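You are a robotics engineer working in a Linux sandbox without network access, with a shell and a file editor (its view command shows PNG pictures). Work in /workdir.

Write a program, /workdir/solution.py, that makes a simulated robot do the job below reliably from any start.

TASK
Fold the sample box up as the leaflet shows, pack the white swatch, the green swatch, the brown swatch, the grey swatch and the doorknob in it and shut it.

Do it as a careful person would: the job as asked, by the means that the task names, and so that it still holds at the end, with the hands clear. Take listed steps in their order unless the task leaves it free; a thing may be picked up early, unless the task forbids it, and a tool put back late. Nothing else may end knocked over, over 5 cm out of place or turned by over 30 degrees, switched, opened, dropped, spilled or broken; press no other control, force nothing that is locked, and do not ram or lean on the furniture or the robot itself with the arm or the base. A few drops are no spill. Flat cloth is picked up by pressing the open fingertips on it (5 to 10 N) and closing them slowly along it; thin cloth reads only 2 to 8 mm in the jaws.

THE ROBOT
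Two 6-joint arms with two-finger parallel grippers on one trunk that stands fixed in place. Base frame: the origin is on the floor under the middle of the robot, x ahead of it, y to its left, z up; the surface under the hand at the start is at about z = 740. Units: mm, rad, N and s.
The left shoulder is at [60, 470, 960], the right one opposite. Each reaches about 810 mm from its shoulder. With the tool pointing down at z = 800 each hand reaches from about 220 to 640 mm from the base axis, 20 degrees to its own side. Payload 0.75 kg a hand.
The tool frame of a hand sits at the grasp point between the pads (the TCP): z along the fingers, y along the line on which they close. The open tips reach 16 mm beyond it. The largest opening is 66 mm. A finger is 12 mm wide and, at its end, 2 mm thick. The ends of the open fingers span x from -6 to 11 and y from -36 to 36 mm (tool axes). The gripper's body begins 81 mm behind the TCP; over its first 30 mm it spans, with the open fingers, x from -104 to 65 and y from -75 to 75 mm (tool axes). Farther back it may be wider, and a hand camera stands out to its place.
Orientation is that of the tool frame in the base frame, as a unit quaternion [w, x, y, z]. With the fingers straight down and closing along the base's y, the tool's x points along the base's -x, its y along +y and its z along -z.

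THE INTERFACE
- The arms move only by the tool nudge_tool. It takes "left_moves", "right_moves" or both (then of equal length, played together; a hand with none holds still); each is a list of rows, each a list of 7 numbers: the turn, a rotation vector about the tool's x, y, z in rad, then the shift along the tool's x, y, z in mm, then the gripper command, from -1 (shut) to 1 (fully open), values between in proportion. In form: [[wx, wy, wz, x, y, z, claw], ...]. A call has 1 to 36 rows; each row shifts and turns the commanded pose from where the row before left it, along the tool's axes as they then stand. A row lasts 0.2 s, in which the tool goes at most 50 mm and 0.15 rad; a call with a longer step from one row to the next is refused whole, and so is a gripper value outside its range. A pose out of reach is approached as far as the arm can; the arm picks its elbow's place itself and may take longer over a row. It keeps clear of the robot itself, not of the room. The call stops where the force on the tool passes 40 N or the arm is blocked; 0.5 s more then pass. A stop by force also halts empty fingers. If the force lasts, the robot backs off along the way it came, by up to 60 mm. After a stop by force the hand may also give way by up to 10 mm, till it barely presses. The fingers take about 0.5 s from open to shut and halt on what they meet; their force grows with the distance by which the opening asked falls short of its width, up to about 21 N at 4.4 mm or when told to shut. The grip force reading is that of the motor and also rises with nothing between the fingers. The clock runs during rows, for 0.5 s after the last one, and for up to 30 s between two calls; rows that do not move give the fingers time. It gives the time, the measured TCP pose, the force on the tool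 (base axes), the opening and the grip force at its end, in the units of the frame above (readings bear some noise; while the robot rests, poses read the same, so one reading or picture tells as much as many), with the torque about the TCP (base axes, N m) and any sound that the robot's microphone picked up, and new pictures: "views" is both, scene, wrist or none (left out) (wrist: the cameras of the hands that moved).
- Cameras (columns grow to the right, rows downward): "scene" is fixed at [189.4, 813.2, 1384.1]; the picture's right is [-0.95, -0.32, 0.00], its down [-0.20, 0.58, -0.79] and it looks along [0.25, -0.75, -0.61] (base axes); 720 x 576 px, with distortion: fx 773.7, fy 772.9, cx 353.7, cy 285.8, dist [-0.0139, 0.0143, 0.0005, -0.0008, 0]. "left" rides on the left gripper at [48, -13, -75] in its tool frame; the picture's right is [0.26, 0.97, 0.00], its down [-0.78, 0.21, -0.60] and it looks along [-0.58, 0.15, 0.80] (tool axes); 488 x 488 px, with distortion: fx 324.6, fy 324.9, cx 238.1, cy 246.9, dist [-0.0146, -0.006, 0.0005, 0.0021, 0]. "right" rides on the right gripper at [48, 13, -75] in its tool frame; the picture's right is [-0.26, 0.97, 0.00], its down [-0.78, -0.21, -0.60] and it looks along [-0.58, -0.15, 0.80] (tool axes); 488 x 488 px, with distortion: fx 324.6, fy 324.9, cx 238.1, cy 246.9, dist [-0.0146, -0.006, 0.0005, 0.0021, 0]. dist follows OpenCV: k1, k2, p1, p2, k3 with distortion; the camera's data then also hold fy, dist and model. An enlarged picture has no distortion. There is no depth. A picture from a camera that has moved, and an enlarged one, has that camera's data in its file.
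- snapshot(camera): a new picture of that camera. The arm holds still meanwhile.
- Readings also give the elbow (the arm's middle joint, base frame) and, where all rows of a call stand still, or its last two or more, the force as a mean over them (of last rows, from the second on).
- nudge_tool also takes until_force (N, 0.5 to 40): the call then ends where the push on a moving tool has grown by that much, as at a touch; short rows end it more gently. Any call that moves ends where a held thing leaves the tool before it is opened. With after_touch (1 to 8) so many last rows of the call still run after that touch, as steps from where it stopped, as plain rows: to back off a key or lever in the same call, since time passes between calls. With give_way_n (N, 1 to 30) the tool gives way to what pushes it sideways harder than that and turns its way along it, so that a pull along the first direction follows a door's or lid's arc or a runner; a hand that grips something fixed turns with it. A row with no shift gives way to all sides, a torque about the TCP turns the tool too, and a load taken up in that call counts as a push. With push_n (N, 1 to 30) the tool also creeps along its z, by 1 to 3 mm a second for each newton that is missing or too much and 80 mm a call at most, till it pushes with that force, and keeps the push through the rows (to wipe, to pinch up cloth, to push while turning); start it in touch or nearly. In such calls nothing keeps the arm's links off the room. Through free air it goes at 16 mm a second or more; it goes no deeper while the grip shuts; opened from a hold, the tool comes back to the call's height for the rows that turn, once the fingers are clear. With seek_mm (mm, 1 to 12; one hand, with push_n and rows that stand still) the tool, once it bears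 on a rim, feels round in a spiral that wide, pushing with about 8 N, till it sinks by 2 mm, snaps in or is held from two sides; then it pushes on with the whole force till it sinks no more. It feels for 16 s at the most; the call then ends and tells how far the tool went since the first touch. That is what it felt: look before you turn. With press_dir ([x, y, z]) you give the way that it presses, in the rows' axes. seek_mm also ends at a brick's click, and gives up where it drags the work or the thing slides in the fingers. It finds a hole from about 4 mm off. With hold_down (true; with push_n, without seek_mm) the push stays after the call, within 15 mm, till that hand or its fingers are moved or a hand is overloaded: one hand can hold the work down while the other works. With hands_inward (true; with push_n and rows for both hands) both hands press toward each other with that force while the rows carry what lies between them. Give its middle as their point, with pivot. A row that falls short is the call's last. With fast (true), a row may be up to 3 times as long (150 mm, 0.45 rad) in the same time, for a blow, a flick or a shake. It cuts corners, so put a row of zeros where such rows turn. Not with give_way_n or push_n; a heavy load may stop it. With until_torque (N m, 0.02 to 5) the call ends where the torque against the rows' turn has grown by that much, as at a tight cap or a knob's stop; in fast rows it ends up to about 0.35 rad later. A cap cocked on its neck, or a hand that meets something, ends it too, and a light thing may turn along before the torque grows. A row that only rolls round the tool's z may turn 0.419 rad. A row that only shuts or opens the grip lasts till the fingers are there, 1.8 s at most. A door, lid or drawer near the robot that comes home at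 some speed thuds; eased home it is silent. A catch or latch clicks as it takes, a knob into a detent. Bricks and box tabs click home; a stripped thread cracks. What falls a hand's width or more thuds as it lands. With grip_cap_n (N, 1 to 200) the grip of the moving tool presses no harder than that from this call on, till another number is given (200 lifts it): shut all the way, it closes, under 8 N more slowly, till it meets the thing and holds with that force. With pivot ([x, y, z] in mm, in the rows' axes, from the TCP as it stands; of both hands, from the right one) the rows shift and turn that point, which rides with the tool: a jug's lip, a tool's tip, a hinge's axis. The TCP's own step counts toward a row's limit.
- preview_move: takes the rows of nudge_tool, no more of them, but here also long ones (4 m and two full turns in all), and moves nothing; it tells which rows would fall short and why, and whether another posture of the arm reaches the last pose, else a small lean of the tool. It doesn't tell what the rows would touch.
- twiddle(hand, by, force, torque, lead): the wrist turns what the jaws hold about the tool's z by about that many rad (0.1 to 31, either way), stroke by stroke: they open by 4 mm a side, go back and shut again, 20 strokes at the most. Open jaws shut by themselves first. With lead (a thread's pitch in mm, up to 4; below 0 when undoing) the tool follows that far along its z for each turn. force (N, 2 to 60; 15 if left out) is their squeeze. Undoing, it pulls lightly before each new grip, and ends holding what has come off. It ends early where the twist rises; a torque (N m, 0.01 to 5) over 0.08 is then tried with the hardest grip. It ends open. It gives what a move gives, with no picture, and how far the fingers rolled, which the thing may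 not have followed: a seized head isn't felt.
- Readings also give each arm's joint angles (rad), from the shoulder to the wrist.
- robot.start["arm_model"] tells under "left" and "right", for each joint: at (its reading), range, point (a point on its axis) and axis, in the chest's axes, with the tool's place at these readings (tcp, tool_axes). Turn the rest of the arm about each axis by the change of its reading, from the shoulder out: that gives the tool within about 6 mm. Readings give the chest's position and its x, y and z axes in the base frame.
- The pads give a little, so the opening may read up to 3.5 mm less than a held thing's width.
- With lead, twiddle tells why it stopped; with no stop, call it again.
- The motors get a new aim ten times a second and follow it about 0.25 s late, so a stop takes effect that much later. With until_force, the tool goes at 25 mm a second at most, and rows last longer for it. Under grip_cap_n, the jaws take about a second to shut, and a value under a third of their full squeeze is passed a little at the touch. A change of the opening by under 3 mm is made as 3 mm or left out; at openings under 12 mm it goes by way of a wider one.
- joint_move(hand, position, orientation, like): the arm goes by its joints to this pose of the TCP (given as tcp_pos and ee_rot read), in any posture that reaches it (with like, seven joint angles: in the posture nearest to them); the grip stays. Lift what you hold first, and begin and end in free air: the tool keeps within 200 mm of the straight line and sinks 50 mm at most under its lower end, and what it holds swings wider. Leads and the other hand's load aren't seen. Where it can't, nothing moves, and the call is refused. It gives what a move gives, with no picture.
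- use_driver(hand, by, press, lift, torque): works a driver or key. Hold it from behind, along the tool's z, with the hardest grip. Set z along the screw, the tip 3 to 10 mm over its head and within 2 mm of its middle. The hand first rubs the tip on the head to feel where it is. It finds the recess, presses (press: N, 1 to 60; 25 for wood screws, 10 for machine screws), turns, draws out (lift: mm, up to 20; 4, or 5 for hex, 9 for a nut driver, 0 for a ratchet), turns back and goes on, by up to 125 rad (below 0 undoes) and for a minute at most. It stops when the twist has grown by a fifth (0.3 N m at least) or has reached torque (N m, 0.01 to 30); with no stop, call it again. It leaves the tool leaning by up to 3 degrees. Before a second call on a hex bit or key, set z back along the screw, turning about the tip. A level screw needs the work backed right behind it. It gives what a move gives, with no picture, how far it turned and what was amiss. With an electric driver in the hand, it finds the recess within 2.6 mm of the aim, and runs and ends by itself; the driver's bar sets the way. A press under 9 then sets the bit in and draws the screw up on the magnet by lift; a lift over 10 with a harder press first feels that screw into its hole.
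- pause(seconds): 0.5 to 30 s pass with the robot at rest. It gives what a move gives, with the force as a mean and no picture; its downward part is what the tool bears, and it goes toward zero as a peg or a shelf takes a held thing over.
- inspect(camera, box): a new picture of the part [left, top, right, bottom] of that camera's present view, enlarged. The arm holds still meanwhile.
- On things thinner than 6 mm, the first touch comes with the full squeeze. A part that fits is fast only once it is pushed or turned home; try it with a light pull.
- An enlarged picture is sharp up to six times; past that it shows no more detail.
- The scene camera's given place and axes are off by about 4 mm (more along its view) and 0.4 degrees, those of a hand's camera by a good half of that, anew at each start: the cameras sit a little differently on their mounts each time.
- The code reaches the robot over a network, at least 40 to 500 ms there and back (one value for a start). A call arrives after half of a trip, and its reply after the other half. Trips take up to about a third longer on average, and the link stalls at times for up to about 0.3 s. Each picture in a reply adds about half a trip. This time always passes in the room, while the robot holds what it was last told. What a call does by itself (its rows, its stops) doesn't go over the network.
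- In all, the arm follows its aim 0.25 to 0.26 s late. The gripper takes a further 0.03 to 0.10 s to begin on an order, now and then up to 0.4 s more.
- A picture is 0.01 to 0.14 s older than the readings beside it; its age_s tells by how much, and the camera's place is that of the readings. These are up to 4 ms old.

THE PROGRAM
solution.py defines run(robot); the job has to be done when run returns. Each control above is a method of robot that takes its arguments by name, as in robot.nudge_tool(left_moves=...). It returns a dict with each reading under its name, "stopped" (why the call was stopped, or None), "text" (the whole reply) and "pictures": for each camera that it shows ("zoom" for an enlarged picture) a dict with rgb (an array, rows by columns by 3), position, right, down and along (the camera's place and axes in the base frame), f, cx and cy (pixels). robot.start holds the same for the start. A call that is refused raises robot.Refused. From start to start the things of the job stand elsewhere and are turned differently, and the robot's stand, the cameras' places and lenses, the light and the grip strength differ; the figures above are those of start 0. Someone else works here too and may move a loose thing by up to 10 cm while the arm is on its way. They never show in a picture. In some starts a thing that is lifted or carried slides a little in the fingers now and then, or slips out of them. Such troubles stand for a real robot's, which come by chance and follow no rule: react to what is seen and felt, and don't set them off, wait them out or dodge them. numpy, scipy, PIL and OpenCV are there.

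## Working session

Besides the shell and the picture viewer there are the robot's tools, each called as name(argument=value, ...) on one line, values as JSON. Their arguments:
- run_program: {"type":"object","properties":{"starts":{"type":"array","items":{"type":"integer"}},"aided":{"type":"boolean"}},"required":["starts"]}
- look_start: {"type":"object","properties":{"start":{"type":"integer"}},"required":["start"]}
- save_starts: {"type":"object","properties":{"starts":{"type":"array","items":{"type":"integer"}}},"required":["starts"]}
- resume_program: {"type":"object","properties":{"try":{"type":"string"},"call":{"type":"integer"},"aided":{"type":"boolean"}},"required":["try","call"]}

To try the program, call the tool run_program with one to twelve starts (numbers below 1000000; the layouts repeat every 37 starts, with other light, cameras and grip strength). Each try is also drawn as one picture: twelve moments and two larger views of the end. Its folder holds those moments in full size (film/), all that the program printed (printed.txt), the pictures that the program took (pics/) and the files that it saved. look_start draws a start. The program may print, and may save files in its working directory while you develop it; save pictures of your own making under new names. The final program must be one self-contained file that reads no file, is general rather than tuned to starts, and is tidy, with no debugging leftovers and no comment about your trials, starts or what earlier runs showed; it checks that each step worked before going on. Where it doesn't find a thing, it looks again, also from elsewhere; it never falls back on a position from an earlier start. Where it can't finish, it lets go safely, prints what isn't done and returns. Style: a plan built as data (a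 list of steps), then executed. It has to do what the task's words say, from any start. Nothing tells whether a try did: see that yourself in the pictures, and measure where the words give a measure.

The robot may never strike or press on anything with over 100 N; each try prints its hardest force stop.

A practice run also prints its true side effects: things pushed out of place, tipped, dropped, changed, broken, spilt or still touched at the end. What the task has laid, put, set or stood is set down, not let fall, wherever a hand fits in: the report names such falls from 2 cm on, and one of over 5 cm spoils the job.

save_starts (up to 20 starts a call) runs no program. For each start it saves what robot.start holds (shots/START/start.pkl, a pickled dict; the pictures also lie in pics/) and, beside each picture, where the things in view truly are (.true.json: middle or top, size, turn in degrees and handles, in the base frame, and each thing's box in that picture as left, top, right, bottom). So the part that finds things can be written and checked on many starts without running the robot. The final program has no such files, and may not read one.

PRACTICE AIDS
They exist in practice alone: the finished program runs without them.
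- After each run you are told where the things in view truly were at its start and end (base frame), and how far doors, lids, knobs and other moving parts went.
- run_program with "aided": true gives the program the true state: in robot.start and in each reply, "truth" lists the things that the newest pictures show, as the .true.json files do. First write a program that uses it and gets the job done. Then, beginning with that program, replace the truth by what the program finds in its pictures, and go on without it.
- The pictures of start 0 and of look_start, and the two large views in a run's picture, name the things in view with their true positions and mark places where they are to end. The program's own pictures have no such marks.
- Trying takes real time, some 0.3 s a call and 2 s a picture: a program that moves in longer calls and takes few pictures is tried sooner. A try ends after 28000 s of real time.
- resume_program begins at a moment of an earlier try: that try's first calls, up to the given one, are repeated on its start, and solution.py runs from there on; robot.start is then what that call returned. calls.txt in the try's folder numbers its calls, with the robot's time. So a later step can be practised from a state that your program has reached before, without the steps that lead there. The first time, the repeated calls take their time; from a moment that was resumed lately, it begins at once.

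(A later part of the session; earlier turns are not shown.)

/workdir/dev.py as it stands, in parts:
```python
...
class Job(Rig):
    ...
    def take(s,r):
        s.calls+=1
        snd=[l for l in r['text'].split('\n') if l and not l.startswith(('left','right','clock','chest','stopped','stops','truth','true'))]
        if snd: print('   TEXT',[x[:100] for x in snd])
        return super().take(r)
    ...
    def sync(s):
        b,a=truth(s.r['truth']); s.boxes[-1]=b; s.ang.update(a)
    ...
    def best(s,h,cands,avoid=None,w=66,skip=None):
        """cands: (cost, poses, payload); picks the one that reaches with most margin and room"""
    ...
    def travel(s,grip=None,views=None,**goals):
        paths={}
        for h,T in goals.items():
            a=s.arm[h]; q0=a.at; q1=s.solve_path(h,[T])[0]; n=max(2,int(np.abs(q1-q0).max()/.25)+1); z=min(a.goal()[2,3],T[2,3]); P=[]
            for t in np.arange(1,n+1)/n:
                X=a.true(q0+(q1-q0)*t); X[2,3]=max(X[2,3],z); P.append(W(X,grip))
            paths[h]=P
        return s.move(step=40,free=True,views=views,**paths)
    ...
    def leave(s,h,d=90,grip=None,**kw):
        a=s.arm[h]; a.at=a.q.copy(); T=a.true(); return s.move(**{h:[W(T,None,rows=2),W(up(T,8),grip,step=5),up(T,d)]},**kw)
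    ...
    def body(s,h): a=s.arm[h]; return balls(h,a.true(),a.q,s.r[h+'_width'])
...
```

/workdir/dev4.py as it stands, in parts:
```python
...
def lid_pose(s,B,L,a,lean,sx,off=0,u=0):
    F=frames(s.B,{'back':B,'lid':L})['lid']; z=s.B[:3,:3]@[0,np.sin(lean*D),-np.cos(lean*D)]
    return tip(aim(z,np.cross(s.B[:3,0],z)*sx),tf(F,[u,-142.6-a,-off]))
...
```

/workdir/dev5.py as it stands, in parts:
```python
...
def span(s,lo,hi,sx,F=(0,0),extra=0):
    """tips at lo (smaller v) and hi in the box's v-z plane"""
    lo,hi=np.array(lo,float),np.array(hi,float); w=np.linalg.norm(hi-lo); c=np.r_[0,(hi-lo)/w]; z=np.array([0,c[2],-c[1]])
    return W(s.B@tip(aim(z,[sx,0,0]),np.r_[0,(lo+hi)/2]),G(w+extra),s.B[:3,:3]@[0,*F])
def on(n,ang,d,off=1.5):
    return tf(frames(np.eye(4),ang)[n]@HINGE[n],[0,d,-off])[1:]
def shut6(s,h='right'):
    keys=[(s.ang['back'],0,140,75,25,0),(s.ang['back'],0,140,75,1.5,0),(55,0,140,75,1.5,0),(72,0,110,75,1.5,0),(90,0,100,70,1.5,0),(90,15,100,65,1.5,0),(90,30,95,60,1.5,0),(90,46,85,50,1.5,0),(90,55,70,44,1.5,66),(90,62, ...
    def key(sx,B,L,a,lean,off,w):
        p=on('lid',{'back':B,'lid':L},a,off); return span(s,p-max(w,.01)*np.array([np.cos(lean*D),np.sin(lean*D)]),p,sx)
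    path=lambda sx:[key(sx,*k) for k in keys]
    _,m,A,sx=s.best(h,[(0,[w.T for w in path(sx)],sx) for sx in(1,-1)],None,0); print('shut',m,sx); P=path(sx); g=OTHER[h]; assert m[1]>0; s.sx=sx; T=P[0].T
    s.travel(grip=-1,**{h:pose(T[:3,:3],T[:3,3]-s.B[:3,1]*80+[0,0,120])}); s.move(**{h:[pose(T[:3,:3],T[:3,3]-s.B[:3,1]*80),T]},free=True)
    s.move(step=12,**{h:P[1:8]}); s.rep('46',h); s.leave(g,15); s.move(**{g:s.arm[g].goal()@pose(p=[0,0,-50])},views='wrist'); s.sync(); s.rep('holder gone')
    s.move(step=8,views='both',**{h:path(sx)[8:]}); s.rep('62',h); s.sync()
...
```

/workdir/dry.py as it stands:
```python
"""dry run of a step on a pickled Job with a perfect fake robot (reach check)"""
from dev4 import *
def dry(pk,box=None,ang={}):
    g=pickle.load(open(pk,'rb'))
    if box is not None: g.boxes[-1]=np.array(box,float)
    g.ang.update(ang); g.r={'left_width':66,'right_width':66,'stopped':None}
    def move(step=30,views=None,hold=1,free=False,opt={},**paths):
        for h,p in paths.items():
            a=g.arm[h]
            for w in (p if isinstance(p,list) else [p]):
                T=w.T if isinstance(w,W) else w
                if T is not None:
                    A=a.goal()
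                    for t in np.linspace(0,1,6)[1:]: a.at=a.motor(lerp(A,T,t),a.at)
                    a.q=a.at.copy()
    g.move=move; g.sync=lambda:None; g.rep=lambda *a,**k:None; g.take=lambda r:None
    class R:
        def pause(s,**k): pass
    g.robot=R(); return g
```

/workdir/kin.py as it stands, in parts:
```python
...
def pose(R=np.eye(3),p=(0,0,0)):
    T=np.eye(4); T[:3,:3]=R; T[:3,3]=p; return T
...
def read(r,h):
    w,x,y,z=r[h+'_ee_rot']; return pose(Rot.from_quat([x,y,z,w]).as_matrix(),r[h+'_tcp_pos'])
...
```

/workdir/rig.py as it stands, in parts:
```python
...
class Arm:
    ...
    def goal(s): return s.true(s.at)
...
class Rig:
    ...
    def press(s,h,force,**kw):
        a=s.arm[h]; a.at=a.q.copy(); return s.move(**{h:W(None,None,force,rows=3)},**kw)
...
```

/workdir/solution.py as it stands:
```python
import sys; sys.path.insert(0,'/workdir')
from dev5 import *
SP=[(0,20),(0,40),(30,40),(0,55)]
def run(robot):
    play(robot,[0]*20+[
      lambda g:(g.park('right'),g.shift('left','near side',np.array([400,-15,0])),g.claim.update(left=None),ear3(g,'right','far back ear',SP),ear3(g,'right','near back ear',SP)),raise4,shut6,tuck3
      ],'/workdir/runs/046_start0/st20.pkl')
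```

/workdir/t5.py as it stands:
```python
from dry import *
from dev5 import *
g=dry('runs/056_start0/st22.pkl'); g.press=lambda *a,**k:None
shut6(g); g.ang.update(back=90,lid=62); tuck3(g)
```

resume_program(try="046_start0", call=366, aided=true)

```text
start 0: the program crashed; ended at 1031 s after 43 calls; force stops 0; side effects: sample box lid is still touched; picture: runs/057_start0/film.png
truly, at the start (base frame, mm): sample box middle [403.0, 48.0, 741.0], turned 162.0 degrees; white swatch middle [587.0, 275.0, 749.0], turned 50.0 degrees; sample box inside top [402.0, 47.0, 743.0], turned 162.0 degrees; green swatch middle [374.0, 354.0, 749.0], turned -99.0 degrees; brown swatch middle [550.0, 411.0, 749.0], turned 48.0 degrees; grey swatch middle [320.0, -428.0, 749.0], turned -66.0 degrees; doorknob middle [465.0, -490.0, 751.0], turned -36.0 degrees; sample box back wall middle [367.0, -63.0, 741.0], turned to -0.0 degrees (shut 90.0, open 0.0); sample box right front ear middle [313.0, 200.0, 741.0], turned to -0.0 degrees (shut 90.0, open 0.0); sample box lid middle [333.0, -170.0, 741.0], turned to 0.0 degrees (shut 90.0, open 0.0); sample box right side middle [277.0, 89.0, 741.0], turned to 0.0 degrees (shut 90.0, open 0.0); sample box right back ear middle [241.0, -23.0, 741.0], turned to 0.0 degrees (shut 90.0, open 0.0); sample box right lid wing middle [216.0, -136.0, 741.0], turned to 0.0 degrees (shut 90.0, open 0.0); sample box front wall middle [439.0, 160.0, 741.0], turned to -0.0 degrees (shut 90.0, open 0.0); sample box wall top middle [447.0, 187.0, 741.0], turned to -0.0 degrees (shut 90.0, open 0.0); sample box inner wall middle [456.0, 214.0, 741.0], turned to -0.0 degrees (shut 90.0, open 0.0)
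truly, at the end (base frame, mm): sample box middle [398.0, -12.0, 742.0], turned -180.0 degrees; white swatch middle [587.0, 275.0, 749.0], turned 50.0 degrees; sample box inside top [398.0, -14.0, 744.0], turned -180.0 degrees; green swatch middle [374.0, 354.0, 749.0], turned -99.0 degrees; brown swatch middle [550.0, 411.0, 749.0], turned 48.0 degrees; grey swatch middle [320.0, -428.0, 749.0], turned -66.0 degrees; sample box lid middle [398.0, -21.0, 806.0], turned to 84.7 degrees (shut 90.0, open 0.0); sample box back wall middle [398.0, -105.0, 767.0], turned to 86.8 degrees (shut 90.0, open 0.0); sample box lid flap middle [397.0, 77.0, 802.0], turned to 62.2 degrees (shut 90.0, open 0.0); sample box wall top middle [397.0, 76.0, 794.0], turned to 89.6 degrees (shut 90.0, open 0.0); sample box front wall middle [397.0, 80.0, 769.0], turned to 89.4 degrees (shut 90.0, open 0.0); sample box right back ear middle [320.0, -101.0, 767.0], turned to 89.4 degrees (shut 90.0, open 0.0); sample box left lid wing middle [500.0, -14.0, 787.0], turned to 87.9 degrees (shut 90.0, open 0.0); sample box right lid wing middle [295.0, -15.0, 787.0], turned to 89.4 degrees (shut 90.0, open 0.0); sample box left side middle [504.0, -12.0, 768.0], turned to 89.8 degrees (shut 90.0, open 0.0); sample box right side middle [291.0, -13.0, 768.0], turned to 89.2 degrees (shut 90.0, open 0.0)
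truly, parts that move: sample box back wall turns from 90 (shut) to 0 (open) degrees: -0 at the start, -0.4 to 90.5 on the way, 86.8 at the end; sample box right front ear turns from 90 (shut) to 0 (open) degrees: -0 at the start, -0 to -0 on the way, -0 at the end; sample box lid turns from 90 (shut) to 0 (open) degrees: 0 at the start, -0.7 to 84.7 on the way, 84.7 at the end; sample box right side turns from 90 (shut) to 0 (open) degrees: 0 at the start, 0 to 90.6 on the way, 89.2 at the end; sample box right back ear turns from 90 (shut) to 0 (open) degrees: 0 at the start, 0 to 140.3 on the way, 89.4 at the end; sample box right lid wing turns from 90 (shut) to 0 (open) degrees: 0 at the start, 0 to 91.4 on the way, 89.4 at the end; sample box front wall turns from 90 (shut) to 0 (open) degrees: -0 at the start, -0 to 89.5 on the way, 89.4 at the end; sample box wall top turns from 90 (shut) to 0 (open) degrees: -0 at the start, -0 to 89.6 on the way, 89.6 at the end
0] box[398, -12, 741] y0 t0 nBE=74 F=89 T=90 nS=89 fS=90 fBE=90 nW=91
 turned [-79. -55.  34.] w4 f[-1 -3 -2] box[398, -12, 741] y0 t0 nBE=140 nS=89 F=89 T=90 fS=90 fBE=90 nW=91
 set box[398, -12, 741] y0 t0 F=89 T=90 nBE=83 nS=91 fS=90 fBE=90 nW=91
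== step 21 done, call 389
holder (29, 64, 60, 99)
held [-1. 89. 53.] w0 f[-1  2 16] box[398, -12, 742] y0 t0 T=90 F=89 nBE=83 nS=91 fS=90 fBE=90 nW=91
raise (8, 32, 89, 99) (1, 45)
 pinched [-101. -234.   25.] w2 f[-4 -3  2] box[398, -12, 742] y0 t0 T=90 nW=90 F=90 LF=68 nS=91 fS=90 nBE=83
 turned [-100.  -65.  145.] w2 f[ -7 -17   2] box[397, -12, 741] y0 t0 T=90 nW=90 F=89 L=9 LF=68 nBE=89 nS=89 fS=90 B=85
 set box[398, -12, 741] y0 t0 T=90 F=90 nW=89 nS=89 LF=68 fS=90 L=-1 nBE=84 B=34
== step 22 done, call 403
shut (29, 46, 60, 99) -1
46 [  3. -32. 117.] w0 f[-7 -6  4] box[398, -12, 741] y0 t0 T=90 L=44 F=90 LF=68 fW=88 B=90 nW=89 nBE=90 fS=90
holder gone box[398, -12, 741] y0 t0 L=44 T=90 LF=68 F=89 fW=88 B=90 nW=89 nBE=90 fS=90 nS=89
Traceback (most recent call last):
  File "solution.py", line 5, in run
    play(robot,[0]*20+[
    ~~~~^^^^^^^^^^^^^^^
  File "/workdir/dev.py", line 152, in play
    steps[i](g); g.step=i+1; rb,r=g.robot,g.r; g.robot=g.r=None
    ~~~~~~~~^^^
  File "/workdir/dev5.py", line 154, in shut6
    s.move(step=8,views='both',**{h:path(sx)[8:]}); s.rep('62',h); s.sync()
    ~~~~~~^^^^^^^^^^^^^^^^^^^^^^^^^^^^^^^^^^^^^^^^
  File "/workdir/rig.py", line 107, in move
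    if np.linalg.norm((s.arm[h].goal()-s.arm[h].true())[:3,3])>20: raise RuntimeError('short: %s %s'%(h,(s.arm[h].goal()-s.arm[h].true())[:3,3]))
                                                                   ^^^^^^^^^^^^^^^^^^^^^^^^^^^^^^^^^^^^^^^^^^^^^^^^^^^^^^^^^^^^^^^^^^^^^^^^^^^^^^
RuntimeError: short: right [ -1.9 -16.  -18.8]
```

```bash
cd /workdir && sed -i 's/(90,46,85,50,1.5,0),(90,55,70,44,1.5,66),(90,62,58,38,1.5,66)/(90,46,85,45,1.5,0),(90,49,60,30,1.5,66),(90,54,56,32,1.5,66),(90,62,58,38,1.5,66)/' dev5.py && python3 t5.py
```

```text
shut (28, 42, 60, 99) -1
tuck (23, 53, 71, 99) -1
```

resume_program(try="046_start0", call=366, aided=true)

```text
start 0: the program crashed; ended at 1033 s after 43 calls; force stops 0; side effects: sample box lid is still touched; picture: runs/058_start0/film.png
truly, at the start (base frame, mm): sample box middle [403.0, 48.0, 741.0], turned 162.0 degrees; white swatch middle [587.0, 275.0, 749.0], turned 50.0 degrees; sample box inside top [402.0, 47.0, 743.0], turned 162.0 degrees; green swatch middle [374.0, 354.0, 749.0], turned -99.0 degrees; brown swatch middle [550.0, 411.0, 749.0], turned 48.0 degrees; grey swatch middle [320.0, -428.0, 749.0], turned -66.0 degrees; doorknob middle [465.0, -490.0, 751.0], turned -36.0 degrees; sample box back wall middle [367.0, -63.0, 741.0], turned to -0.0 degrees (shut 90.0, open 0.0); sample box right front ear middle [313.0, 200.0, 741.0], turned to -0.0 degrees (shut 90.0, open 0.0); sample box lid middle [333.0, -170.0, 741.0], turned to 0.0 degrees (shut 90.0, open 0.0); sample box right side middle [277.0, 89.0, 741.0], turned to 0.0 degrees (shut 90.0, open 0.0); sample box right back ear middle [241.0, -23.0, 741.0], turned to 0.0 degrees (shut 90.0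, open 0.0); sample box right lid wing middle [216.0, -136.0, 741.0], turned to 0.0 degrees (shut 90.0, open 0.0); sample box front wall middle [439.0, 160.0, 741.0], turned to -0.0 degrees (shut 90.0, open 0.0); sample box wall top middle [447.0, 187.0, 741.0], turned to -0.0 degrees (shut 90.0, open 0.0); sample box inner wall middle [456.0, 214.0, 741.0], turned to -0.0 degrees (shut 90.0, open 0.0)
truly, at the end (base frame, mm): sample box middle [403.0, 97.0, 741.0], turned 178.0 degrees; white swatch middle [587.0, 275.0, 749.0], turned 50.0 degrees; sample box inside top [403.0, 95.0, 743.0], turned 178.0 degrees; green swatch middle [374.0, 354.0, 749.0], turned -99.0 degrees; brown swatch middle [550.0, 411.0, 749.0], turned 48.0 degrees; grey swatch middle [320.0, -428.0, 749.0], turned -66.0 degrees; sample box lid middle [398.0, -57.0, 862.0], turned to 21.9 degrees (shut 90.0, open 0.0); sample box wall top middle [406.0, 185.0, 793.0], turned to 89.7 degrees (shut 90.0, open 0.0); sample box back wall middle [399.0, -12.0, 761.0], turned to 49.0 degrees (shut 90.0, open 0.0); sample box front wall middle [406.0, 189.0, 767.0], turned to 89.4 degrees (shut 90.0, open 0.0); sample box left lid wing middle [501.0, -42.0, 872.0], turned to 88.1 degrees (shut 90.0, open 0.0); sample box right lid wing middle [296.0, -35.0, 872.0], turned to 89.2 degrees (shut 90.0, open 0.0); sample box right back ear middle [322.0, 10.0, 767.0], turned to 86.9 degrees (shut 90.0, open 0.0); sample box right side middle [297.0, 101.0, 767.0], turned to 89.7 degrees (shut 90.0, open 0.0); sample box lid flap middle [397.0, -69.0, 957.0], turned to 67.9 degrees (shut 90.0, open 0.0); sample box left side middle [509.0, 93.0, 767.0], turned to 90.8 degrees (shut 90.0, open 0.0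)
truly, parts that move: sample box back wall turns from 90 (shut) to 0 (open) degrees: -0 at the start, -0.2 to 90.5 on the way, 49 at the end; sample box right front ear turns from 90 (shut) to 0 (open) degrees: -0 at the start, -0 to -0 on the way, -0 at the end; sample box lid turns from 90 (shut) to 0 (open) degrees: 0 at the start, -0.8 to 43.8 on the way, 21.9 at the end; sample box right side turns from 90 (shut) to 0 (open) degrees: 0 at the start, 0 to 90.3 on the way, 89.7 at the end; sample box right back ear turns from 90 (shut) to 0 (open) degrees: 0 at the start, 0 to 142.9 on the way, 86.9 at the end; sample box right lid wing turns from 90 (shut) to 0 (open) degrees: 0 at the start, 0 to 91.4 on the way, 89.2 at the end; sample box front wall turns from 90 (shut) to 0 (open) degrees: -0 at the start, -0 to 89.7 on the way, 89.4 at the end; sample box wall top turns from 90 (shut) to 0 (open) degrees: -0 at the start, -0 to 89.7 on the way, 89.7 at the end
E=74 F=89 T=90 nS=89 fS=91 fBE=91 nW=91
 turned [-81. -53.  36.] w4 f[ 0 -2  1] box[399, -13, 741] y0 t0 nBE=143 nS=89 F=89 T=90 fS=91 fBE=91 nW=91
 set box[399, -13, 741] y0 t0 F=89 T=90 nBE=85 nS=90 fS=91 fBE=91 nW=91
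== step 21 done, call 389
holder (29, 64, 60, 99)
held [-1. 89. 52.] w0 f[-1  1 16] box[399, -13, 742] y0 t0 T=90 F=90 nBE=85 nS=90 fS=91 fBE=91 nW=91
raise (8, 32, 89, 99) (1, 45)
 pinched [-103. -235.   26.] w2 f[ 3 -1  0] box[398, -13, 742] y0 t0 T=90 nW=89 F=90 LF=68 nS=90 fS=91 nBE=85
 turned [-101.  -65.  145.] w2 f[ -7 -16   3] box[398, -13, 741] y0 t0 T=90 nW=90 F=90 L=9 LF=68 nBE=89 nS=90 fS=91 B=85
 set box[398, -13, 741] y0 t0 T=90 F=90 nW=89 nS=90 fS=91 LF=68 L=-1 nBE=85 B=33
== step 22 done, call 403
shut (28, 44, 60, 99) -1
46 [  2. -31. 118.] w0 f[-6 -6  4] box[398, -13, 741] y0 t0 L=43 T=90 F=90 LF=68 fW=88 B=90 nW=89 nBE=90 nS=90
holder gone box[398, -13, 741] y0 t0 L=44 T=90 LF=68 F=89 fW=88 B=90 nW=89 nBE=90 fS=91 nS=90
62 [  0. -66.  62.] w66 f[1 2 4] box[403, 97, 742] y-2 t0 L=22 T=90 B=49 F=89 fW=88 nW=89 nBE=87 nS=90 LF=68 fS=91
== step 23 done, call 409
Traceback (most recent call last):
  File "solution.py", line 5, in run
    play(robot,[0]*20+[
    ~~~~^^^^^^^^^^^^^^^
  File "/workdir/dev.py", line 152, in play
    steps[i](g); g.step=i+1; rb,r=g.robot,g.r; g.robot=g.r=None
    ~~~~~~~~^^^
  File "/workdir/dev5.py", line 163, in tuck3
    _,m,A,sx=s.best(h,[(0,[w.T for w in path(sx)],sx) for sx in(1,-1)],s.body(OTHER[h]),40); print('tuck',m,sx); P=path(sx)
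             ~~~~~~^^^^^^^^^^^^^^^^^^^^^^^^^^^^^^^^^^^^^^^^^^^^^^^^^^^^^^^^^^^^^^^^^^^^^^^^
  File "/workdir/dev.py", line 38, in best
    if not out: raise RuntimeError(h+' cannot reach')
                ^^^^^^^^^^^^^^^^^^^^^^^^^^^^^^^^^^^^^
RuntimeError: left cannot reach
```

```bash
cd /workdir && cat >> dev5.py <<'E'
def shut7(s,h='right'):
    keys=[(s.ang['back'],0,140,75,25),(s.ang['back'],0,140,75,3),(55,0,140,75,3),(72,0,110,75,3),(90,0,100,70,3),(90,15,100,65,3),(90,30,100,60,3),(90,46,100,52,3),(90,64,100,48,3)]
    path=lambda sx:[lid_pose(s,B,L,a,lean,sx,off) for B,L,a,lean,off in keys]
    _,m,A,sx=s.best(h,[(0,path(sx),sx) for sx in(1,-1)],None,0); print('shut',m,sx); P=path(sx); g=OTHER[h]; assert m[1]>10; s.sx=sx
    s.travel(grip=-1,**{h:pose(P[0][:3,:3],P[0][:3,3]-s.B[:3,1]*80+[0,0,120])}); s.move(**{h:[pose(P[0][:3,:3],P[0][:3,3]-s.B[:3,1]*80),P[0]]},free=True)
    s.move(step=12,**{h:P[1:]}); s.rep('64',h); s.leave(g,8); s.move(**{g:s.arm[g].goal()@pose(p=[0,0,-70])},views='both'); s.sync(); s.rep('holder gone')
def tuck4(s,h='left'):
    def key(sx,L,t,d,F=(0,0),extra=0):
        a={'back':90,'lid':L,'tuck':t}; return span(s,on('lid',a,145),on('tuck',a,d),sx,F,extra)
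    def home_(sx,L,F):
        p=on('lid',{'back':90,'lid':L},142); return span(s,p,p+66*np.array([np.cos(.45),-np.sin(.45)]),sx,F)
    def path(sx):
        k=key(sx,s.ang['lid'],s.ang['tuck'],30,extra=15)
        return [W(k.T@pose(p=[0,0,-50]),k.grip),key(sx,66,s.ang['tuck'],30),key(sx,67,88,30,(-3,-1)),key(sx,69,106,30,(-6,-1)),key(sx,75,108,27,(-6,-1)),key(sx,80,103,20,(-6,-1)),home_(sx,83,(0,-2)),home_(sx,90,(0,-3))]
    _,m,A,sx=s.best(h,[(0,[w.T for w in path(sx)],sx) for sx in(1,-1)],s.body(OTHER[h]),40); print('tuck',m,sx); P=path(sx); g=OTHER[h]
    s.move(**{h:up(s.arm[h].goal(),70)}); s.travel(grip=P[0].grip,views='both',**{h:P[0].T}); s.sync(); P=path(sx); s.rep('hover')
    s.move(step=8,views='both',opt=dict(grip_cap_n=200),**{h:P[1]}); s.rep('forked',h)
    T=s.B@tip(aim([0,.8,-.6],[0,s.arm[g].goal()[2,0],s.arm[g].goal()[2,0]]),[0,-95,42]); back=pose(p=[0,0,-50])
    s.move(step=20,**{g:[s.arm[g].goal()@back,pose(T[:3,:3],T[:3,3]-s.B[:3,1]*60+[0,0,60]),pose(T[:3,:3],T[:3,3]-s.B[:3,1]*25),W(T,step=6)]}); s.rep('backstop',g)
    for w in P[2:]: s.move(step=6,views='both',**{h:w}); s.rep(' %s'%tf(inv(s.B)@w.T,[0,0,15.5]).round(),h)
    s.press(h,DOWN*10); s.rep('pressed',h); s.move(**{g:s.arm[g].goal()@pose(p=[0,0,-70])}); s.take(s.robot.pause(seconds=6)); s.rep('held',h); s.leave(h,80,views='both'); s.rep('left'); s.take(s.robot.pause(seconds=15)); s.rep('later')
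E
sed -i 's/raise4,shut6,tuck3/raise4,shut7,tuck4/' solution.py; sed -i 's/shut6/shut7/; s/tuck3/tuck4/' t5.py; python3 t5.py
```

```text
shut (14, 48, 60, 99) -1
tuck (22, 53, 17, 99) -1
```

resume_program(try="046_start0", call=366, aided=true)

```text
start 0: the program crashed; ended at 1056 s after 52 calls; force stops 0; side effects: sample box back is still touched; sample box lid is still touched; sample box flap is still touched; picture: runs/059_start0/film.png
truly, at the start (base frame, mm): sample box middle [403.0, 48.0, 741.0], turned 162.0 degrees; white swatch middle [587.0, 275.0, 749.0], turned 50.0 degrees; sample box inside top [402.0, 47.0, 743.0], turned 162.0 degrees; green swatch middle [374.0, 354.0, 749.0], turned -99.0 degrees; brown swatch middle [550.0, 411.0, 749.0], turned 48.0 degrees; grey swatch middle [320.0, -428.0, 749.0], turned -66.0 degrees; doorknob middle [465.0, -490.0, 751.0], turned -36.0 degrees; sample box back wall middle [367.0, -63.0, 741.0], turned to -0.0 degrees (shut 90.0, open 0.0); sample box right front ear middle [313.0, 200.0, 741.0], turned to -0.0 degrees (shut 90.0, open 0.0); sample box lid middle [333.0, -170.0, 741.0], turned to 0.0 degrees (shut 90.0, open 0.0); sample box right side middle [277.0, 89.0, 741.0], turned to 0.0 degrees (shut 90.0, open 0.0); sample box right back ear middle [241.0, -23.0, 741.0], turned to 0.0 degrees (shut 90.0, open 0.0); sample box right lid wing middle [216.0, -136.0, 741.0], turned to 0.0 degrees (shut 90.0, open 0.0); sample box front wall middle [439.0, 160.0, 741.0], turned to -0.0 degrees (shut 90.0, open 0.0); sample box wall top middle [447.0, 187.0, 741.0], turned to -0.0 degrees (shut 90.0, open 0.0); sample box inner wall middle [456.0, 214.0, 741.0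], turned to -0.0 degrees (shut 90.0, open 0.0)
truly, at the end (base frame, mm): sample box middle [398.0, -7.0, 741.0], turned -180.0 degrees; white swatch middle [587.0, 275.0, 749.0], turned 50.0 degrees; green swatch middle [374.0, 354.0, 749.0], turned -99.0 degrees; brown swatch middle [550.0, 411.0, 749.0], turned 48.0 degrees; grey swatch middle [320.0, -428.0, 749.0], turned -66.0 degrees; sample box lid flap middle [398.0, 79.0, 809.0], turned to 72.5 degrees (shut 90.0, open 0.0); sample box back wall middle [398.0, -100.0, 767.0], turned to 86.9 degrees (shut 90.0, open 0.0); sample box wall top middle [398.0, 81.0, 793.0], turned to 89.7 degrees (shut 90.0, open 0.0); sample box front wall middle [398.0, 85.0, 767.0], turned to 90.2 degrees (shut 90.0, open 0.0); sample box lid middle [398.0, -16.0, 810.0], turned to 81.4 degrees (shut 90.0, open 0.0); sample box right lid wing middle [296.0, -9.0, 791.0], turned to 89.1 degrees (shut 90.0, open 0.0); sample box left lid wing middle [501.0, -9.0, 791.0], turned to 88.0 degrees (shut 90.0, open 0.0); sample box right side middle [292.0, -7.0, 767.0], turned to 89.2 degrees (shut 90.0, open 0.0); sample box left side middle [505.0, -7.0, 767.0], turned to 89.2 degrees (shut 90.0, open 0.0); leaflet middle [771.0, 29.0, 873.0], turned -88.0 degrees
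truly, parts that move: sample box back wall turns from 90 (shut) to 0 (open) degrees: -0 at the start, -0.1 to 90.5 on the way, 86.9 at the end; sample box right front ear turns from 90 (shut) to 0 (open) degrees: -0 at the start, -0 to -0 on the way, -0 at the end; sample box lid turns from 90 (shut) to 0 (open) degrees: 0 at the start, -0.8 to 81.4 on the way, 81.4 at the end; sample box right side turns from 90 (shut) to 0 (open) degrees: 0 at the start, 0 to 90.4 on the way, 89.2 at the end; sample box right back ear turns from 90 (shut) to 0 (open) degrees: 0 at the start, 0 to 140.5 on the way, 89.6 at the end; sample box right lid wing turns from 90 (shut) to 0 (open) degrees: 0 at the start, 0 to 91.4 on the way, 89.1 at the end; sample box front wall turns from 90 (shut) to 0 (open) degrees: -0 at the start, -0 to 90.2 on the way, 90.2 at the end; sample box wall top turns from 90 (shut) to 0 (open) degrees: -0 at the start, -0 to 89.7 on the way, 89.7 at the end
 408
tuck (23, 53, 21, 99) -1
hover box[397, -6, 742] y0 t0 L=61 LF=68 fW=88 B=90 nW=89 T=90 fS=89 nBE=90 nS=89 F=89
forked [  1.  64. 109.] w50 f[ 0 -1  4] box[398, -7, 741] y0 t0 LF=68 L=64 T=90 F=89 fW=88 B=90 nW=89 fS=89 nBE=90
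backstop [  2. -96.  42.] w0 f[-5 -4  4] box[398, -7, 741] y0 t0 LF=68 B=90 T=90 nBE=90 L=64 F=89 nW=89 fW=88 fS=89
 [  0.  61. 102.] [  0.  59. 105.] w45 f[ 8 -7 -1] box[397, -9, 741] y0 t0 LF=85 B=90 T=90 nBE=90 L=66 F=89 nW=89 fW=88 fS=89 nS=89
 [ 0. 59. 95.] [-1. 55. 99.] w37 f[ 8 -5 -1] box[397, -9, 741] y0 t0 LF=108 B=89 T=90 L=68 nBE=90 F=89 nW=89 fW=88 fS=89 nS=89
 [ 0. 62. 81.] [-1. 58. 84.] w35 f[2 3 4] box[397, -9, 741] y0 t0 LF=110 B=89 T=90 F=89 L=74 nW=89 fW=88 nS=89 fS=89
 [ 0. 65. 71.] [-1. 61. 74.] w33 f[-7  9  3] box[396, -9, 741] y0 t0 LF=106 B=90 T=90 F=89 L=78 nW=89 fW=88 nS=89 fS=89
 [ 0. 79. 57.] [ 0. 69. 67.] w66 f[-6  4  7] box[398, -7, 741] y0 t0 LF=73 B=90 T=90 F=89 L=76 nW=89 fW=88 nS=89 fS=89
Traceback (most recent call last):
  File "solution.py", line 5, in run
    play(robot,[0]*20+[
    ~~~~^^^^^^^^^^^^^^^
  File "/workdir/dev.py", line 152, in play
    steps[i](g); g.step=i+1; rb,r=g.robot,g.r; g.robot=g.r=None
    ~~~~~~~~^^^
  File "/workdir/dev5.py", line 186, in tuck4
    for w in P[2:]: s.move(step=6,views='both',**{h:w}); s.rep(' %s'%tf(inv(s.B)@w.T,[0,0,15.5]).round(),h)
                    ~~~~~~^^^^^^^^^^^^^^^^^^^^^^^^^^^^^
  File "/workdir/rig.py", line 107, in move
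    if np.linalg.norm((s.arm[h].goal()-s.arm[h].true())[:3,3])>20: raise RuntimeError('short: %s %s'%(h,(s.arm[h].goal()-s.arm[h].true())[:3,3]))
                                                                   ^^^^^^^^^^^^^^^^^^^^^^^^^^^^^^^^^^^^^^^^^^^^^^^^^^^^^^^^^^^^^^^^^^^^^^^^^^^^^^
RuntimeError: short: left [ -1.2  12.8 -22. ]
```

```bash
cd /workdir && python3 - <<'E'
s=open('dev5.py').read()
i=s.index('def tuck4')
a,b=s[:i],s[i:]
b=b.replace("""    def home_(sx,L,F):
        p=on('lid',{'back':90,'lid':L},142); return span(s,p,p+66*np.array([np.cos(.45),-np.sin(.45)]),sx,F)""","""    def home_(sx,L,lean,F):
        p=on('lid',{'back':90,'lid':L},152); return span(s,p,p+34*np.array([np.cos(lean*D),-np.sin(lean*D)]),sx,F)""")
b=b.replace("key(sx,75,108,27,(-6,-1)),key(sx,80,103,20,(-6,-1)),home_(sx,83,(0,-2)),home_(sx,90,(0,-3))","key(sx,75,106,27,(-5,-3)),key(sx,81,101,20,(-5,-4)),home_(sx,84,15,(0,-4)),home_(sx,90,2,(0,-4))")
open('dev5.py','w').write(a+b)
E
python3 t5.py
```

```text
shut (14, 48, 60, 99) -1
tuck (22, 77, 17, 99) -1
```

resume_program(try="046_start0", call=366, aided=true)

```text
start 0: the program crashed; ended at 1030 s after 41 calls; force stops 0; side effects: sample box lid is still touched; sample box roll is still touched; picture: runs/060_start0/film.png
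truly, at the start (base frame, mm): sample box middle [403.0, 48.0, 741.0], turned 162.0 degrees; white swatch middle [587.0, 275.0, 749.0], turned 50.0 degrees; sample box inside top [402.0, 47.0, 743.0], turned 162.0 degrees; green swatch middle [374.0, 354.0, 749.0], turned -99.0 degrees; brown swatch middle [550.0, 411.0, 749.0], turned 48.0 degrees; grey swatch middle [320.0, -428.0, 749.0], turned -66.0 degrees; doorknob middle [465.0, -490.0, 751.0], turned -36.0 degrees; sample box back wall middle [367.0, -63.0, 741.0], turned to -0.0 degrees (shut 90.0, open 0.0); sample box right front ear middle [313.0, 200.0, 741.0], turned to -0.0 degrees (shut 90.0, open 0.0); sample box lid middle [333.0, -170.0, 741.0], turned to 0.0 degrees (shut 90.0, open 0.0); sample box right side middle [277.0, 89.0, 741.0], turned to 0.0 degrees (shut 90.0, open 0.0); sample box right back ear middle [241.0, -23.0, 741.0], turned to 0.0 degrees (shut 90.0, open 0.0); sample box right lid wing middle [216.0, -136.0, 741.0], turned to 0.0 degrees (shut 90.0, open 0.0); sample box front wall middle [439.0, 160.0, 741.0], turned to -0.0 degrees (shut 90.0, open 0.0); sample box wall top middle [447.0, 187.0, 741.0], turned to -0.0 degrees (shut 90.0, open 0.0); sample box inner wall middle [456.0, 214.0, 741.0], turned to -0.0 degrees (shut 90.0, open 0.0)
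truly, at the end (base frame, mm): sample box middle [415.0, 1.0, 741.0], turned -173.0 degrees; white swatch middle [587.0, 275.0, 749.0], turned 50.0 degrees; sample box inside top [415.0, -1.0, 743.0], turned -173.0 degrees; green swatch middle [374.0, 354.0, 749.0], turned -99.0 degrees; brown swatch middle [550.0, 411.0, 749.0], turned 48.0 degrees; grey swatch middle [320.0, -428.0, 749.0], turned -66.0 degrees; doorknob middle [465.0, -490.0, 751.0], turned -36.0 degrees; sample box wall top middle [404.0, 88.0, 792.0], turned to 92.3 degrees (shut 90.0, open 0.0); sample box lid middle [419.0, -33.0, 858.0], turned to 40.2 degrees (shut 90.0, open 0.0); sample box front wall middle [404.0, 92.0, 767.0], turned to 90.5 degrees (shut 90.0, open 0.0); sample box lid flap middle [410.0, 43.0, 916.0], turned to 68.0 degrees (shut 90.0, open 0.0); sample box left lid wing middle [519.0, -4.0, 848.0], turned to 87.0 degrees (shut 90.0, open 0.0); sample box right lid wing middle [315.0, -28.0, 848.0], turned to 89.3 degrees (shut 90.0, open 0.0); sample box back wall middle [425.0, -90.0, 767.0], turned to 90.7 degrees (shut 90.0, open 0.0); sample box left back ear middle [502.0, -75.0, 766.0], turned to 95.0 degrees (shut 90.0, open 0.0); sample box right side middle [309.0, -12.0, 767.0], turned to 89.5 degrees (shut 90.0, open 0.0)
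truly, parts that move: sample box back wall turns from 90 (shut) to 0 (open) degrees: -0 at the start, -0.1 to 90.7 on the way, 90.7 at the end; sample box right front ear turns from 90 (shut) to 0 (open) degrees: -0 at the start, -0 to -0 on the way, -0 at the end; sample box lid turns from 90 (shut) to 0 (open) degrees: 0 at the start, -0.8 to 40.2 on the way, 40.2 at the end; sample box right side turns from 90 (shut) to 0 (open) degrees: 0 at the start, 0 to 90.8 on the way, 89.5 at the end; sample box right back ear turns from 90 (shut) to 0 (open) degrees: 0 at the start, 0 to 141.4 on the way, 93.1 at the end; sample box right lid wing turns from 90 (shut) to 0 (open) degrees: 0 at the start, 0 to 91.4 on the way, 89.3 at the end; sample box front wall turns from 90 (shut) to 0 (open) degrees: -0 at the start, -0 to 90.5 on the way, 90.5 at the end; sample box wall top turns from 90 (shut) to 0 (open) degrees: -0 at the start, -0 to 92.3 on the way, 92.3 at the end
9, -13, 741] y0 t0 F=89 T=90 fBE=91 nS=89 fS=91 nBE=75 fW=88
ear near back ear (10, 47, -14, 99) (-1, 24)
 pinched [-67. -98.  34.] w2 f[ 5  7 -1] box[399, -13, 741] y0 t0 nBE=74 F=89 T=90 nS=89 fS=91 fBE=91 nW=91
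 turned [-81. -54.  35.] w4 f[-1 -3  0] box[399, -13, 741] y0 t0 nBE=141 nS=89 F=89 T=90 fS=91 fBE=91 nW=91
 set box[399, -13, 741] y0 t0 F=89 T=90 nBE=84 nS=91 fS=91 fBE=91 nW=91
== step 21 done, call 389
holder (29, 64, 60, 99)
held [-1. 89. 52.] w0 f[-1  1 16] box[399, -13, 742] y0 t0 T=90 F=90 nBE=84 nS=91 fS=91 fBE=91 nW=91
raise (8, 32, 89, 99) (1, 45)
 pinched [-103. -234.   26.] w2 f[-2  3  3] box[398, -13, 742] y0 t0 T=90 nW=88 F=90 LF=68 nS=91 fS=91 nBE=84
 turned [-101.  -66.  145.] w2 f[ -8 -16   4] box[398, -13, 741] y0 t0 T=90 nW=90 F=90 L=10 LF=68 nBE=89 nS=90 fS=91 B=84
 set box[398, -13, 741] y0 t0 T=90 F=90 nW=89 nS=90 fS=91 LF=68 L=-1 nBE=85 B=33
== step 22 done, call 403
shut (15, 48, 60, 99) -1
Traceback (most recent call last):
  File "solution.py", line 5, in run
    play(robot,[0]*20+[
    ~~~~^^^^^^^^^^^^^^^
  File "/workdir/dev.py", line 152, in play
    steps[i](g); g.step=i+1; rb,r=g.robot,g.r; g.robot=g.r=None
    ~~~~~~~~^^^
  File "/workdir/dev5.py", line 172, in shut7
    s.move(step=12,**{h:P[1:]}); s.rep('64',h); s.leave(g,8); s.move(**{g:s.arm[g].goal()@pose(p=[0,0,-70])},views='both'); s.sync(); s.rep('holder gone')
    ~~~~~~^^^^^^^^^^^^^^^^^^^^^
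  File "/workdir/rig.py", line 107, in move
    if np.linalg.norm((s.arm[h].goal()-s.arm[h].true())[:3,3])>20: raise RuntimeError('short: %s %s'%(h,(s.arm[h].goal()-s.arm[h].true())[:3,3]))
                                                                   ^^^^^^^^^^^^^^^^^^^^^^^^^^^^^^^^^^^^^^^^^^^^^^^^^^^^^^^^^^^^^^^^^^^^^^^^^^^^^^
RuntimeError: short: right [-23.5   8.8 -27.9]
```

```bash
cd /workdir && sed -i "s/lambda g:(g.park('right'),g.shift/lambda g:(crease(g,'right','far wing',[235,250,220],164,80),crease(g,'right','near wing',[-235,-250,-220],164,80),g.park('right'),g.shift/" solution.py && cat solution.py
```

```text
import sys; sys.path.insert(0,'/workdir')
from dev5 import *
SP=[(0,20),(0,40),(30,40),(0,55)]
def run(robot):
    play(robot,[0]*20+[
      lambda g:(crease(g,'right','far wing',[235,250,220],164,80),crease(g,'right','near wing',[-235,-250,-220],164,80),g.park('right'),g.shift('left','near side',np.array([400,-15,0])),g.claim.update(left=None),ear3(g,'right','far back ear',SP),ear3(g,'right','near back ear',SP)),raise4,shut7,tuck4
      ],'/workdir/runs/046_start0/st20.pkl')
```

resume_program(try="046_start0", call=366, aided=true)

```text
start 0: the program ran to its end; ended at 1149 s after 79 calls; force stops 0; side effects: none; picture: runs/061_start0/film.png
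truly, at the start (base frame, mm): sample box middle [403.0, 48.0, 741.0], turned 162.0 degrees; white swatch middle [587.0, 275.0, 749.0], turned 50.0 degrees; sample box inside top [402.0, 47.0, 743.0], turned 162.0 degrees; green swatch middle [374.0, 354.0, 749.0], turned -99.0 degrees; brown swatch middle [550.0, 411.0, 749.0], turned 48.0 degrees; grey swatch middle [320.0, -428.0, 749.0], turned -66.0 degrees; doorknob middle [465.0, -490.0, 751.0], turned -36.0 degrees; sample box back wall middle [367.0, -63.0, 741.0], turned to -0.0 degrees (shut 90.0, open 0.0); sample box right front ear middle [313.0, 200.0, 741.0], turned to -0.0 degrees (shut 90.0, open 0.0); sample box lid middle [333.0, -170.0, 741.0], turned to 0.0 degrees (shut 90.0, open 0.0); sample box right side middle [277.0, 89.0, 741.0], turned to 0.0 degrees (shut 90.0, open 0.0); sample box right back ear middle [241.0, -23.0, 741.0], turned to 0.0 degrees (shut 90.0, open 0.0); sample box right lid wing middle [216.0, -136.0, 741.0], turned to 0.0 degrees (shut 90.0, open 0.0); sample box front wall middle [439.0, 160.0, 741.0], turned to -0.0 degrees (shut 90.0, open 0.0); sample box wall top middle [447.0, 187.0, 741.0], turned to -0.0 degrees (shut 90.0, open 0.0); sample box inner wall middle [456.0, 214.0, 741.0], turned to -0.0 degrees (shut 90.0, open 0.0)
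truly, at the end (base frame, mm): sample box middle [395.0, 0.0, 742.0], turned -180.0 degrees; white swatch middle [587.0, 275.0, 749.0], turned 50.0 degrees; sample box inside top [395.0, -2.0, 743.0], turned -180.0 degrees; green swatch middle [374.0, 354.0, 749.0], turned -99.0 degrees; brown swatch middle [550.0, 411.0, 749.0], turned 48.0 degrees; grey swatch middle [320.0, -428.0, 749.0], turned -66.0 degrees; sample box back wall middle [396.0, -92.0, 767.0], turned to 88.8 degrees (shut 90.0, open 0.0); sample box wall top middle [395.0, 88.0, 793.0], turned to 89.7 degrees (shut 90.0, open 0.0); sample box lid flap middle [395.0, 81.0, 773.0], turned to 89.1 degrees (shut 90.0, open 0.0); sample box lid middle [395.0, -6.0, 793.0], turned to 90.8 degrees (shut 90.0, open 0.0); sample box inner wall middle [395.0, 84.0, 768.0], turned to 89.5 degrees (shut 90.0, open 0.0); sample box front wall middle [395.0, 92.0, 767.0], turned to 89.4 degrees (shut 90.0, open 0.0); sample box right lid wing middle [293.0, -4.0, 773.0], turned to 89.2 degrees (shut 90.0, open 0.0); sample box left side middle [502.0, 1.0, 767.0], turned to 89.2 degrees (shut 90.0, open 0.0); sample box right side middle [289.0, -1.0, 767.0], turned to 89.2 degrees (shut 90.0, open 0.0); leaflet middle [771.0, 29.0, 873.0], turned -88.0 degrees
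truly, parts that move: sample box back wall turns from 90 (shut) to 0 (open) degrees: -0 at the start, -0.1 to 90.5 on the way, 88.8 at the end; sample box right front ear turns from 90 (shut) to 0 (open) degrees: -0 at the start, -0 to -0 on the way, -0 at the end; sample box lid turns from 90 (shut) to 0 (open) degrees: 0 at the start, -0.8 to 90.8 on the way, 90.8 at the end; sample box right side turns from 90 (shut) to 0 (open) degrees: 0 at the start, 0 to 89.3 on the way, 89.2 at the end; sample box right back ear turns from 90 (shut) to 0 (open) degrees: 0 at the start, 0 to 139.6 on the way, 89.6 at the end; sample box right lid wing turns from 90 (shut) to 0 (open) degrees: 0 at the start, 0 to 165.7 on the way, 89.2 at the end; sample box front wall turns from 90 (shut) to 0 (open) degrees: -0 at the start, -0 to 89.5 on the way, 89.4 at the end; sample box wall top turns from 90 (shut) to 0 (open) degrees: -0 at the start, -0 to 89.7 on the way, 89.7 at the end
.  32.] w2 f[2 3 4] box[398, -13, 741] y0 t0 nBE=74 F=89 T=90 nS=89 fS=89 nW=98 fBE=90
 turned [-79. -55.  34.] w5 f[ 1 -3 -2] box[398, -13, 741] y1 t0 nBE=140 nS=89 F=89 T=90 fS=89 fBE=90 nW=98
 set box[398, -13, 741] y1 t0 F=89 T=90 nBE=83 nS=89 fS=89 fBE=90 nW=98
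== step 21 done, call 411
holder (29, 64, 60, 99)
held [-0. 89. 52.] w0 f[ 0  0 14] box[398, -13, 742] y1 t0 T=90 F=89 nBE=83 nS=89 fS=89 fBE=90 nW=98
raise (9, 32, 89, 99) (1, 45)
 pinched [-101. -236.   26.] w2 f[1 0 3] box[397, -13, 742] y1 t0 T=90 nW=89 F=89 LF=68 nS=89 fS=89 nBE=83
 turned [-102.  -66.  146.] w2 f[ -6 -15   4] box[397, -13, 741] y0 t0 T=90 nW=90 F=89 L=11 LF=68 nBE=89 nS=89 fS=89 B=83
 set box[397, -13, 741] y0 t0 T=90 F=90 nW=89 nS=89 fS=89 LF=68 L=-1 nBE=84 B=32
== step 22 done, call 424
shut (15, 47, 60, 99) -1
64 [  4.  -6. 103.] w0 f[-6 -8  3] box[397, -13, 742] y0 t0 T=90 L=62 F=89 LF=68 fW=98 B=90 nW=89 fS=89 nBE=90
holder gone box[396, -9, 741] y0 t0 L=61 LF=68 T=90 B=90 F=89 nW=89 fS=89 nBE=90 nS=89
== step 23 done, call 430
tuck (22, 77, 19, 99) -1
hover box[396, -6, 742] y0 t0 L=60 LF=68 B=90 nW=89 T=90 nBE=90 fS=89 nS=89 F=89
forked [  1.  65. 108.] w49 f[0 1 3] box[397, -7, 741] y0 t0 LF=68 L=64 T=90 F=89 fW=98 B=90 nW=89 nBE=90 fS=89
backstop [  2. -96.  43.] w0 f[-5 -4  4] box[397, -7, 741] y0 t0 LF=68 B=90 T=90 nBE=90 L=65 F=89 fW=98 nW=89 fS=89
 [  0.  61. 102.] [ -0.  59. 105.] w43 f[ 9 -7 -2] box[396, -9, 741] y0 t0 LF=85 B=90 T=90 nBE=90 L=66 F=89 fW=98 nW=89 fS=89 nS=89
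 [ 0. 59. 95.] [ -1.  55. 100.] w38 f[ 8 -4 -1] box[396, -9, 741] y0 t0 LF=107 B=90 T=90 L=67 nBE=90 F=89 fW=98 nW=89 nS=89 fS=89
 [ 0. 62. 81.] [-2. 60. 82.] w36 f[1 2 5] box[395, -9, 741] y1 t0 LF=107 B=90 T=90 F=89 L=74 fW=98 nW=89 nS=89 fS=89
 [ 0. 66. 68.] [-2. 64. 67.] w34 f[-7  9  3] box[395, -10, 741] y1 t0 LF=100 B=90 T=90 F=89 L=80 fW=98 nW=89 nS=89 fS=89
 [ 0. 76. 66.] [-2. 76. 64.] w33 f[-5  6  3] box[395, -1, 741] y0 t0 LF=94 T=90 B=90 I=90 F=89 L=84 nW=89 nS=89 fS=89
 [ 0. 77. 54.] [-1. 78. 52.] w33 f[-7  8  2] box[395, 0, 741] y0 t0 T=90 B=89 LF=89 I=90 F=89 L=90 nW=89 nS=89 fS=89
pressed [-1. 78. 52.] w33 f[ 6 -6 12] box[395, 0, 742] y0 t0 T=90 B=89 LF=89 I=90 F=89 L=91 nW=89 nS=89 fS=89
held [-1. 78. 52.] w33 f[ 4 -3 11] box[395, 0, 742] y0 t0 T=90 LF=89 I=90 F=89 L=91 B=89 nW=89 nS=89 fS=89
left box[395, 0, 742] y0 t0 T=90 B=89 LF=89 I=90 L=91 F=89 nW=89 nS=89 fS=89
later box[395, 0, 742] y0 t0 B=89 T=90 LF=89 L=91 I=90 F=89 nW=89 fS=89 nS=89
== step 24 done, call 445
```

```bash
cd /workdir && head -n 12 runs/061_start0/printed.txt | cut -c1-170
```

```text
crease far wing (16, -8, 160, 99) (250, 0, 1) reach 512 back 0.8
  164 d38: shut w41/39 up w9/12 al44 tip[-33.9   2. ] f[ 4. 16.] g0 th 166 set 98 [1. 0.] 
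done box[414, 46, 742] y-3 t0 fW=98 LF=68 fBE=74 nW=91 nBE=75 fS=89 T=90 F=89
crease near wing (18, -8, 200, 99) (-235, 0, 1) reach 376 back 0.0
  164 d39: shut w39/40 up w9/12 al45 tip[-35.5   2. ] f[ 8. 25.] g0 th 166 set 98 [-2.  1.] 
done box[412, 47, 742] y-2 t0 nW=98 LF=68 nBE=75 fW=98 fBE=74 nS=89 T=90 F=89 fS=89
shift (21, 44, 60, 99)
pinched [-107.   -1.   27.] w2 f[ 5 -7  0] box[411, 48, 742] y-2 t0 nS=89 nBE=75 T=90 F=89 fBE=74 fS=89 nW=98 LF=68
moved [-116.  -67.   27.] w2 f[-5  8  3] box[399, -13, 742] y1 t0 nS=89 nBE=75 T=90 F=89 fBE=74 fS=89 nW=98 LF=68
shifted box[399, -13, 742] y1 t0 nS=89 nBE=75 T=90 F=89 fBE=74 fS=89 nW=98 LF=68
ear far back ear (3, 63, 60, 99) (1, 0)
hold left (23, 31, 29, 16) [ 0. 20.  5.]
```

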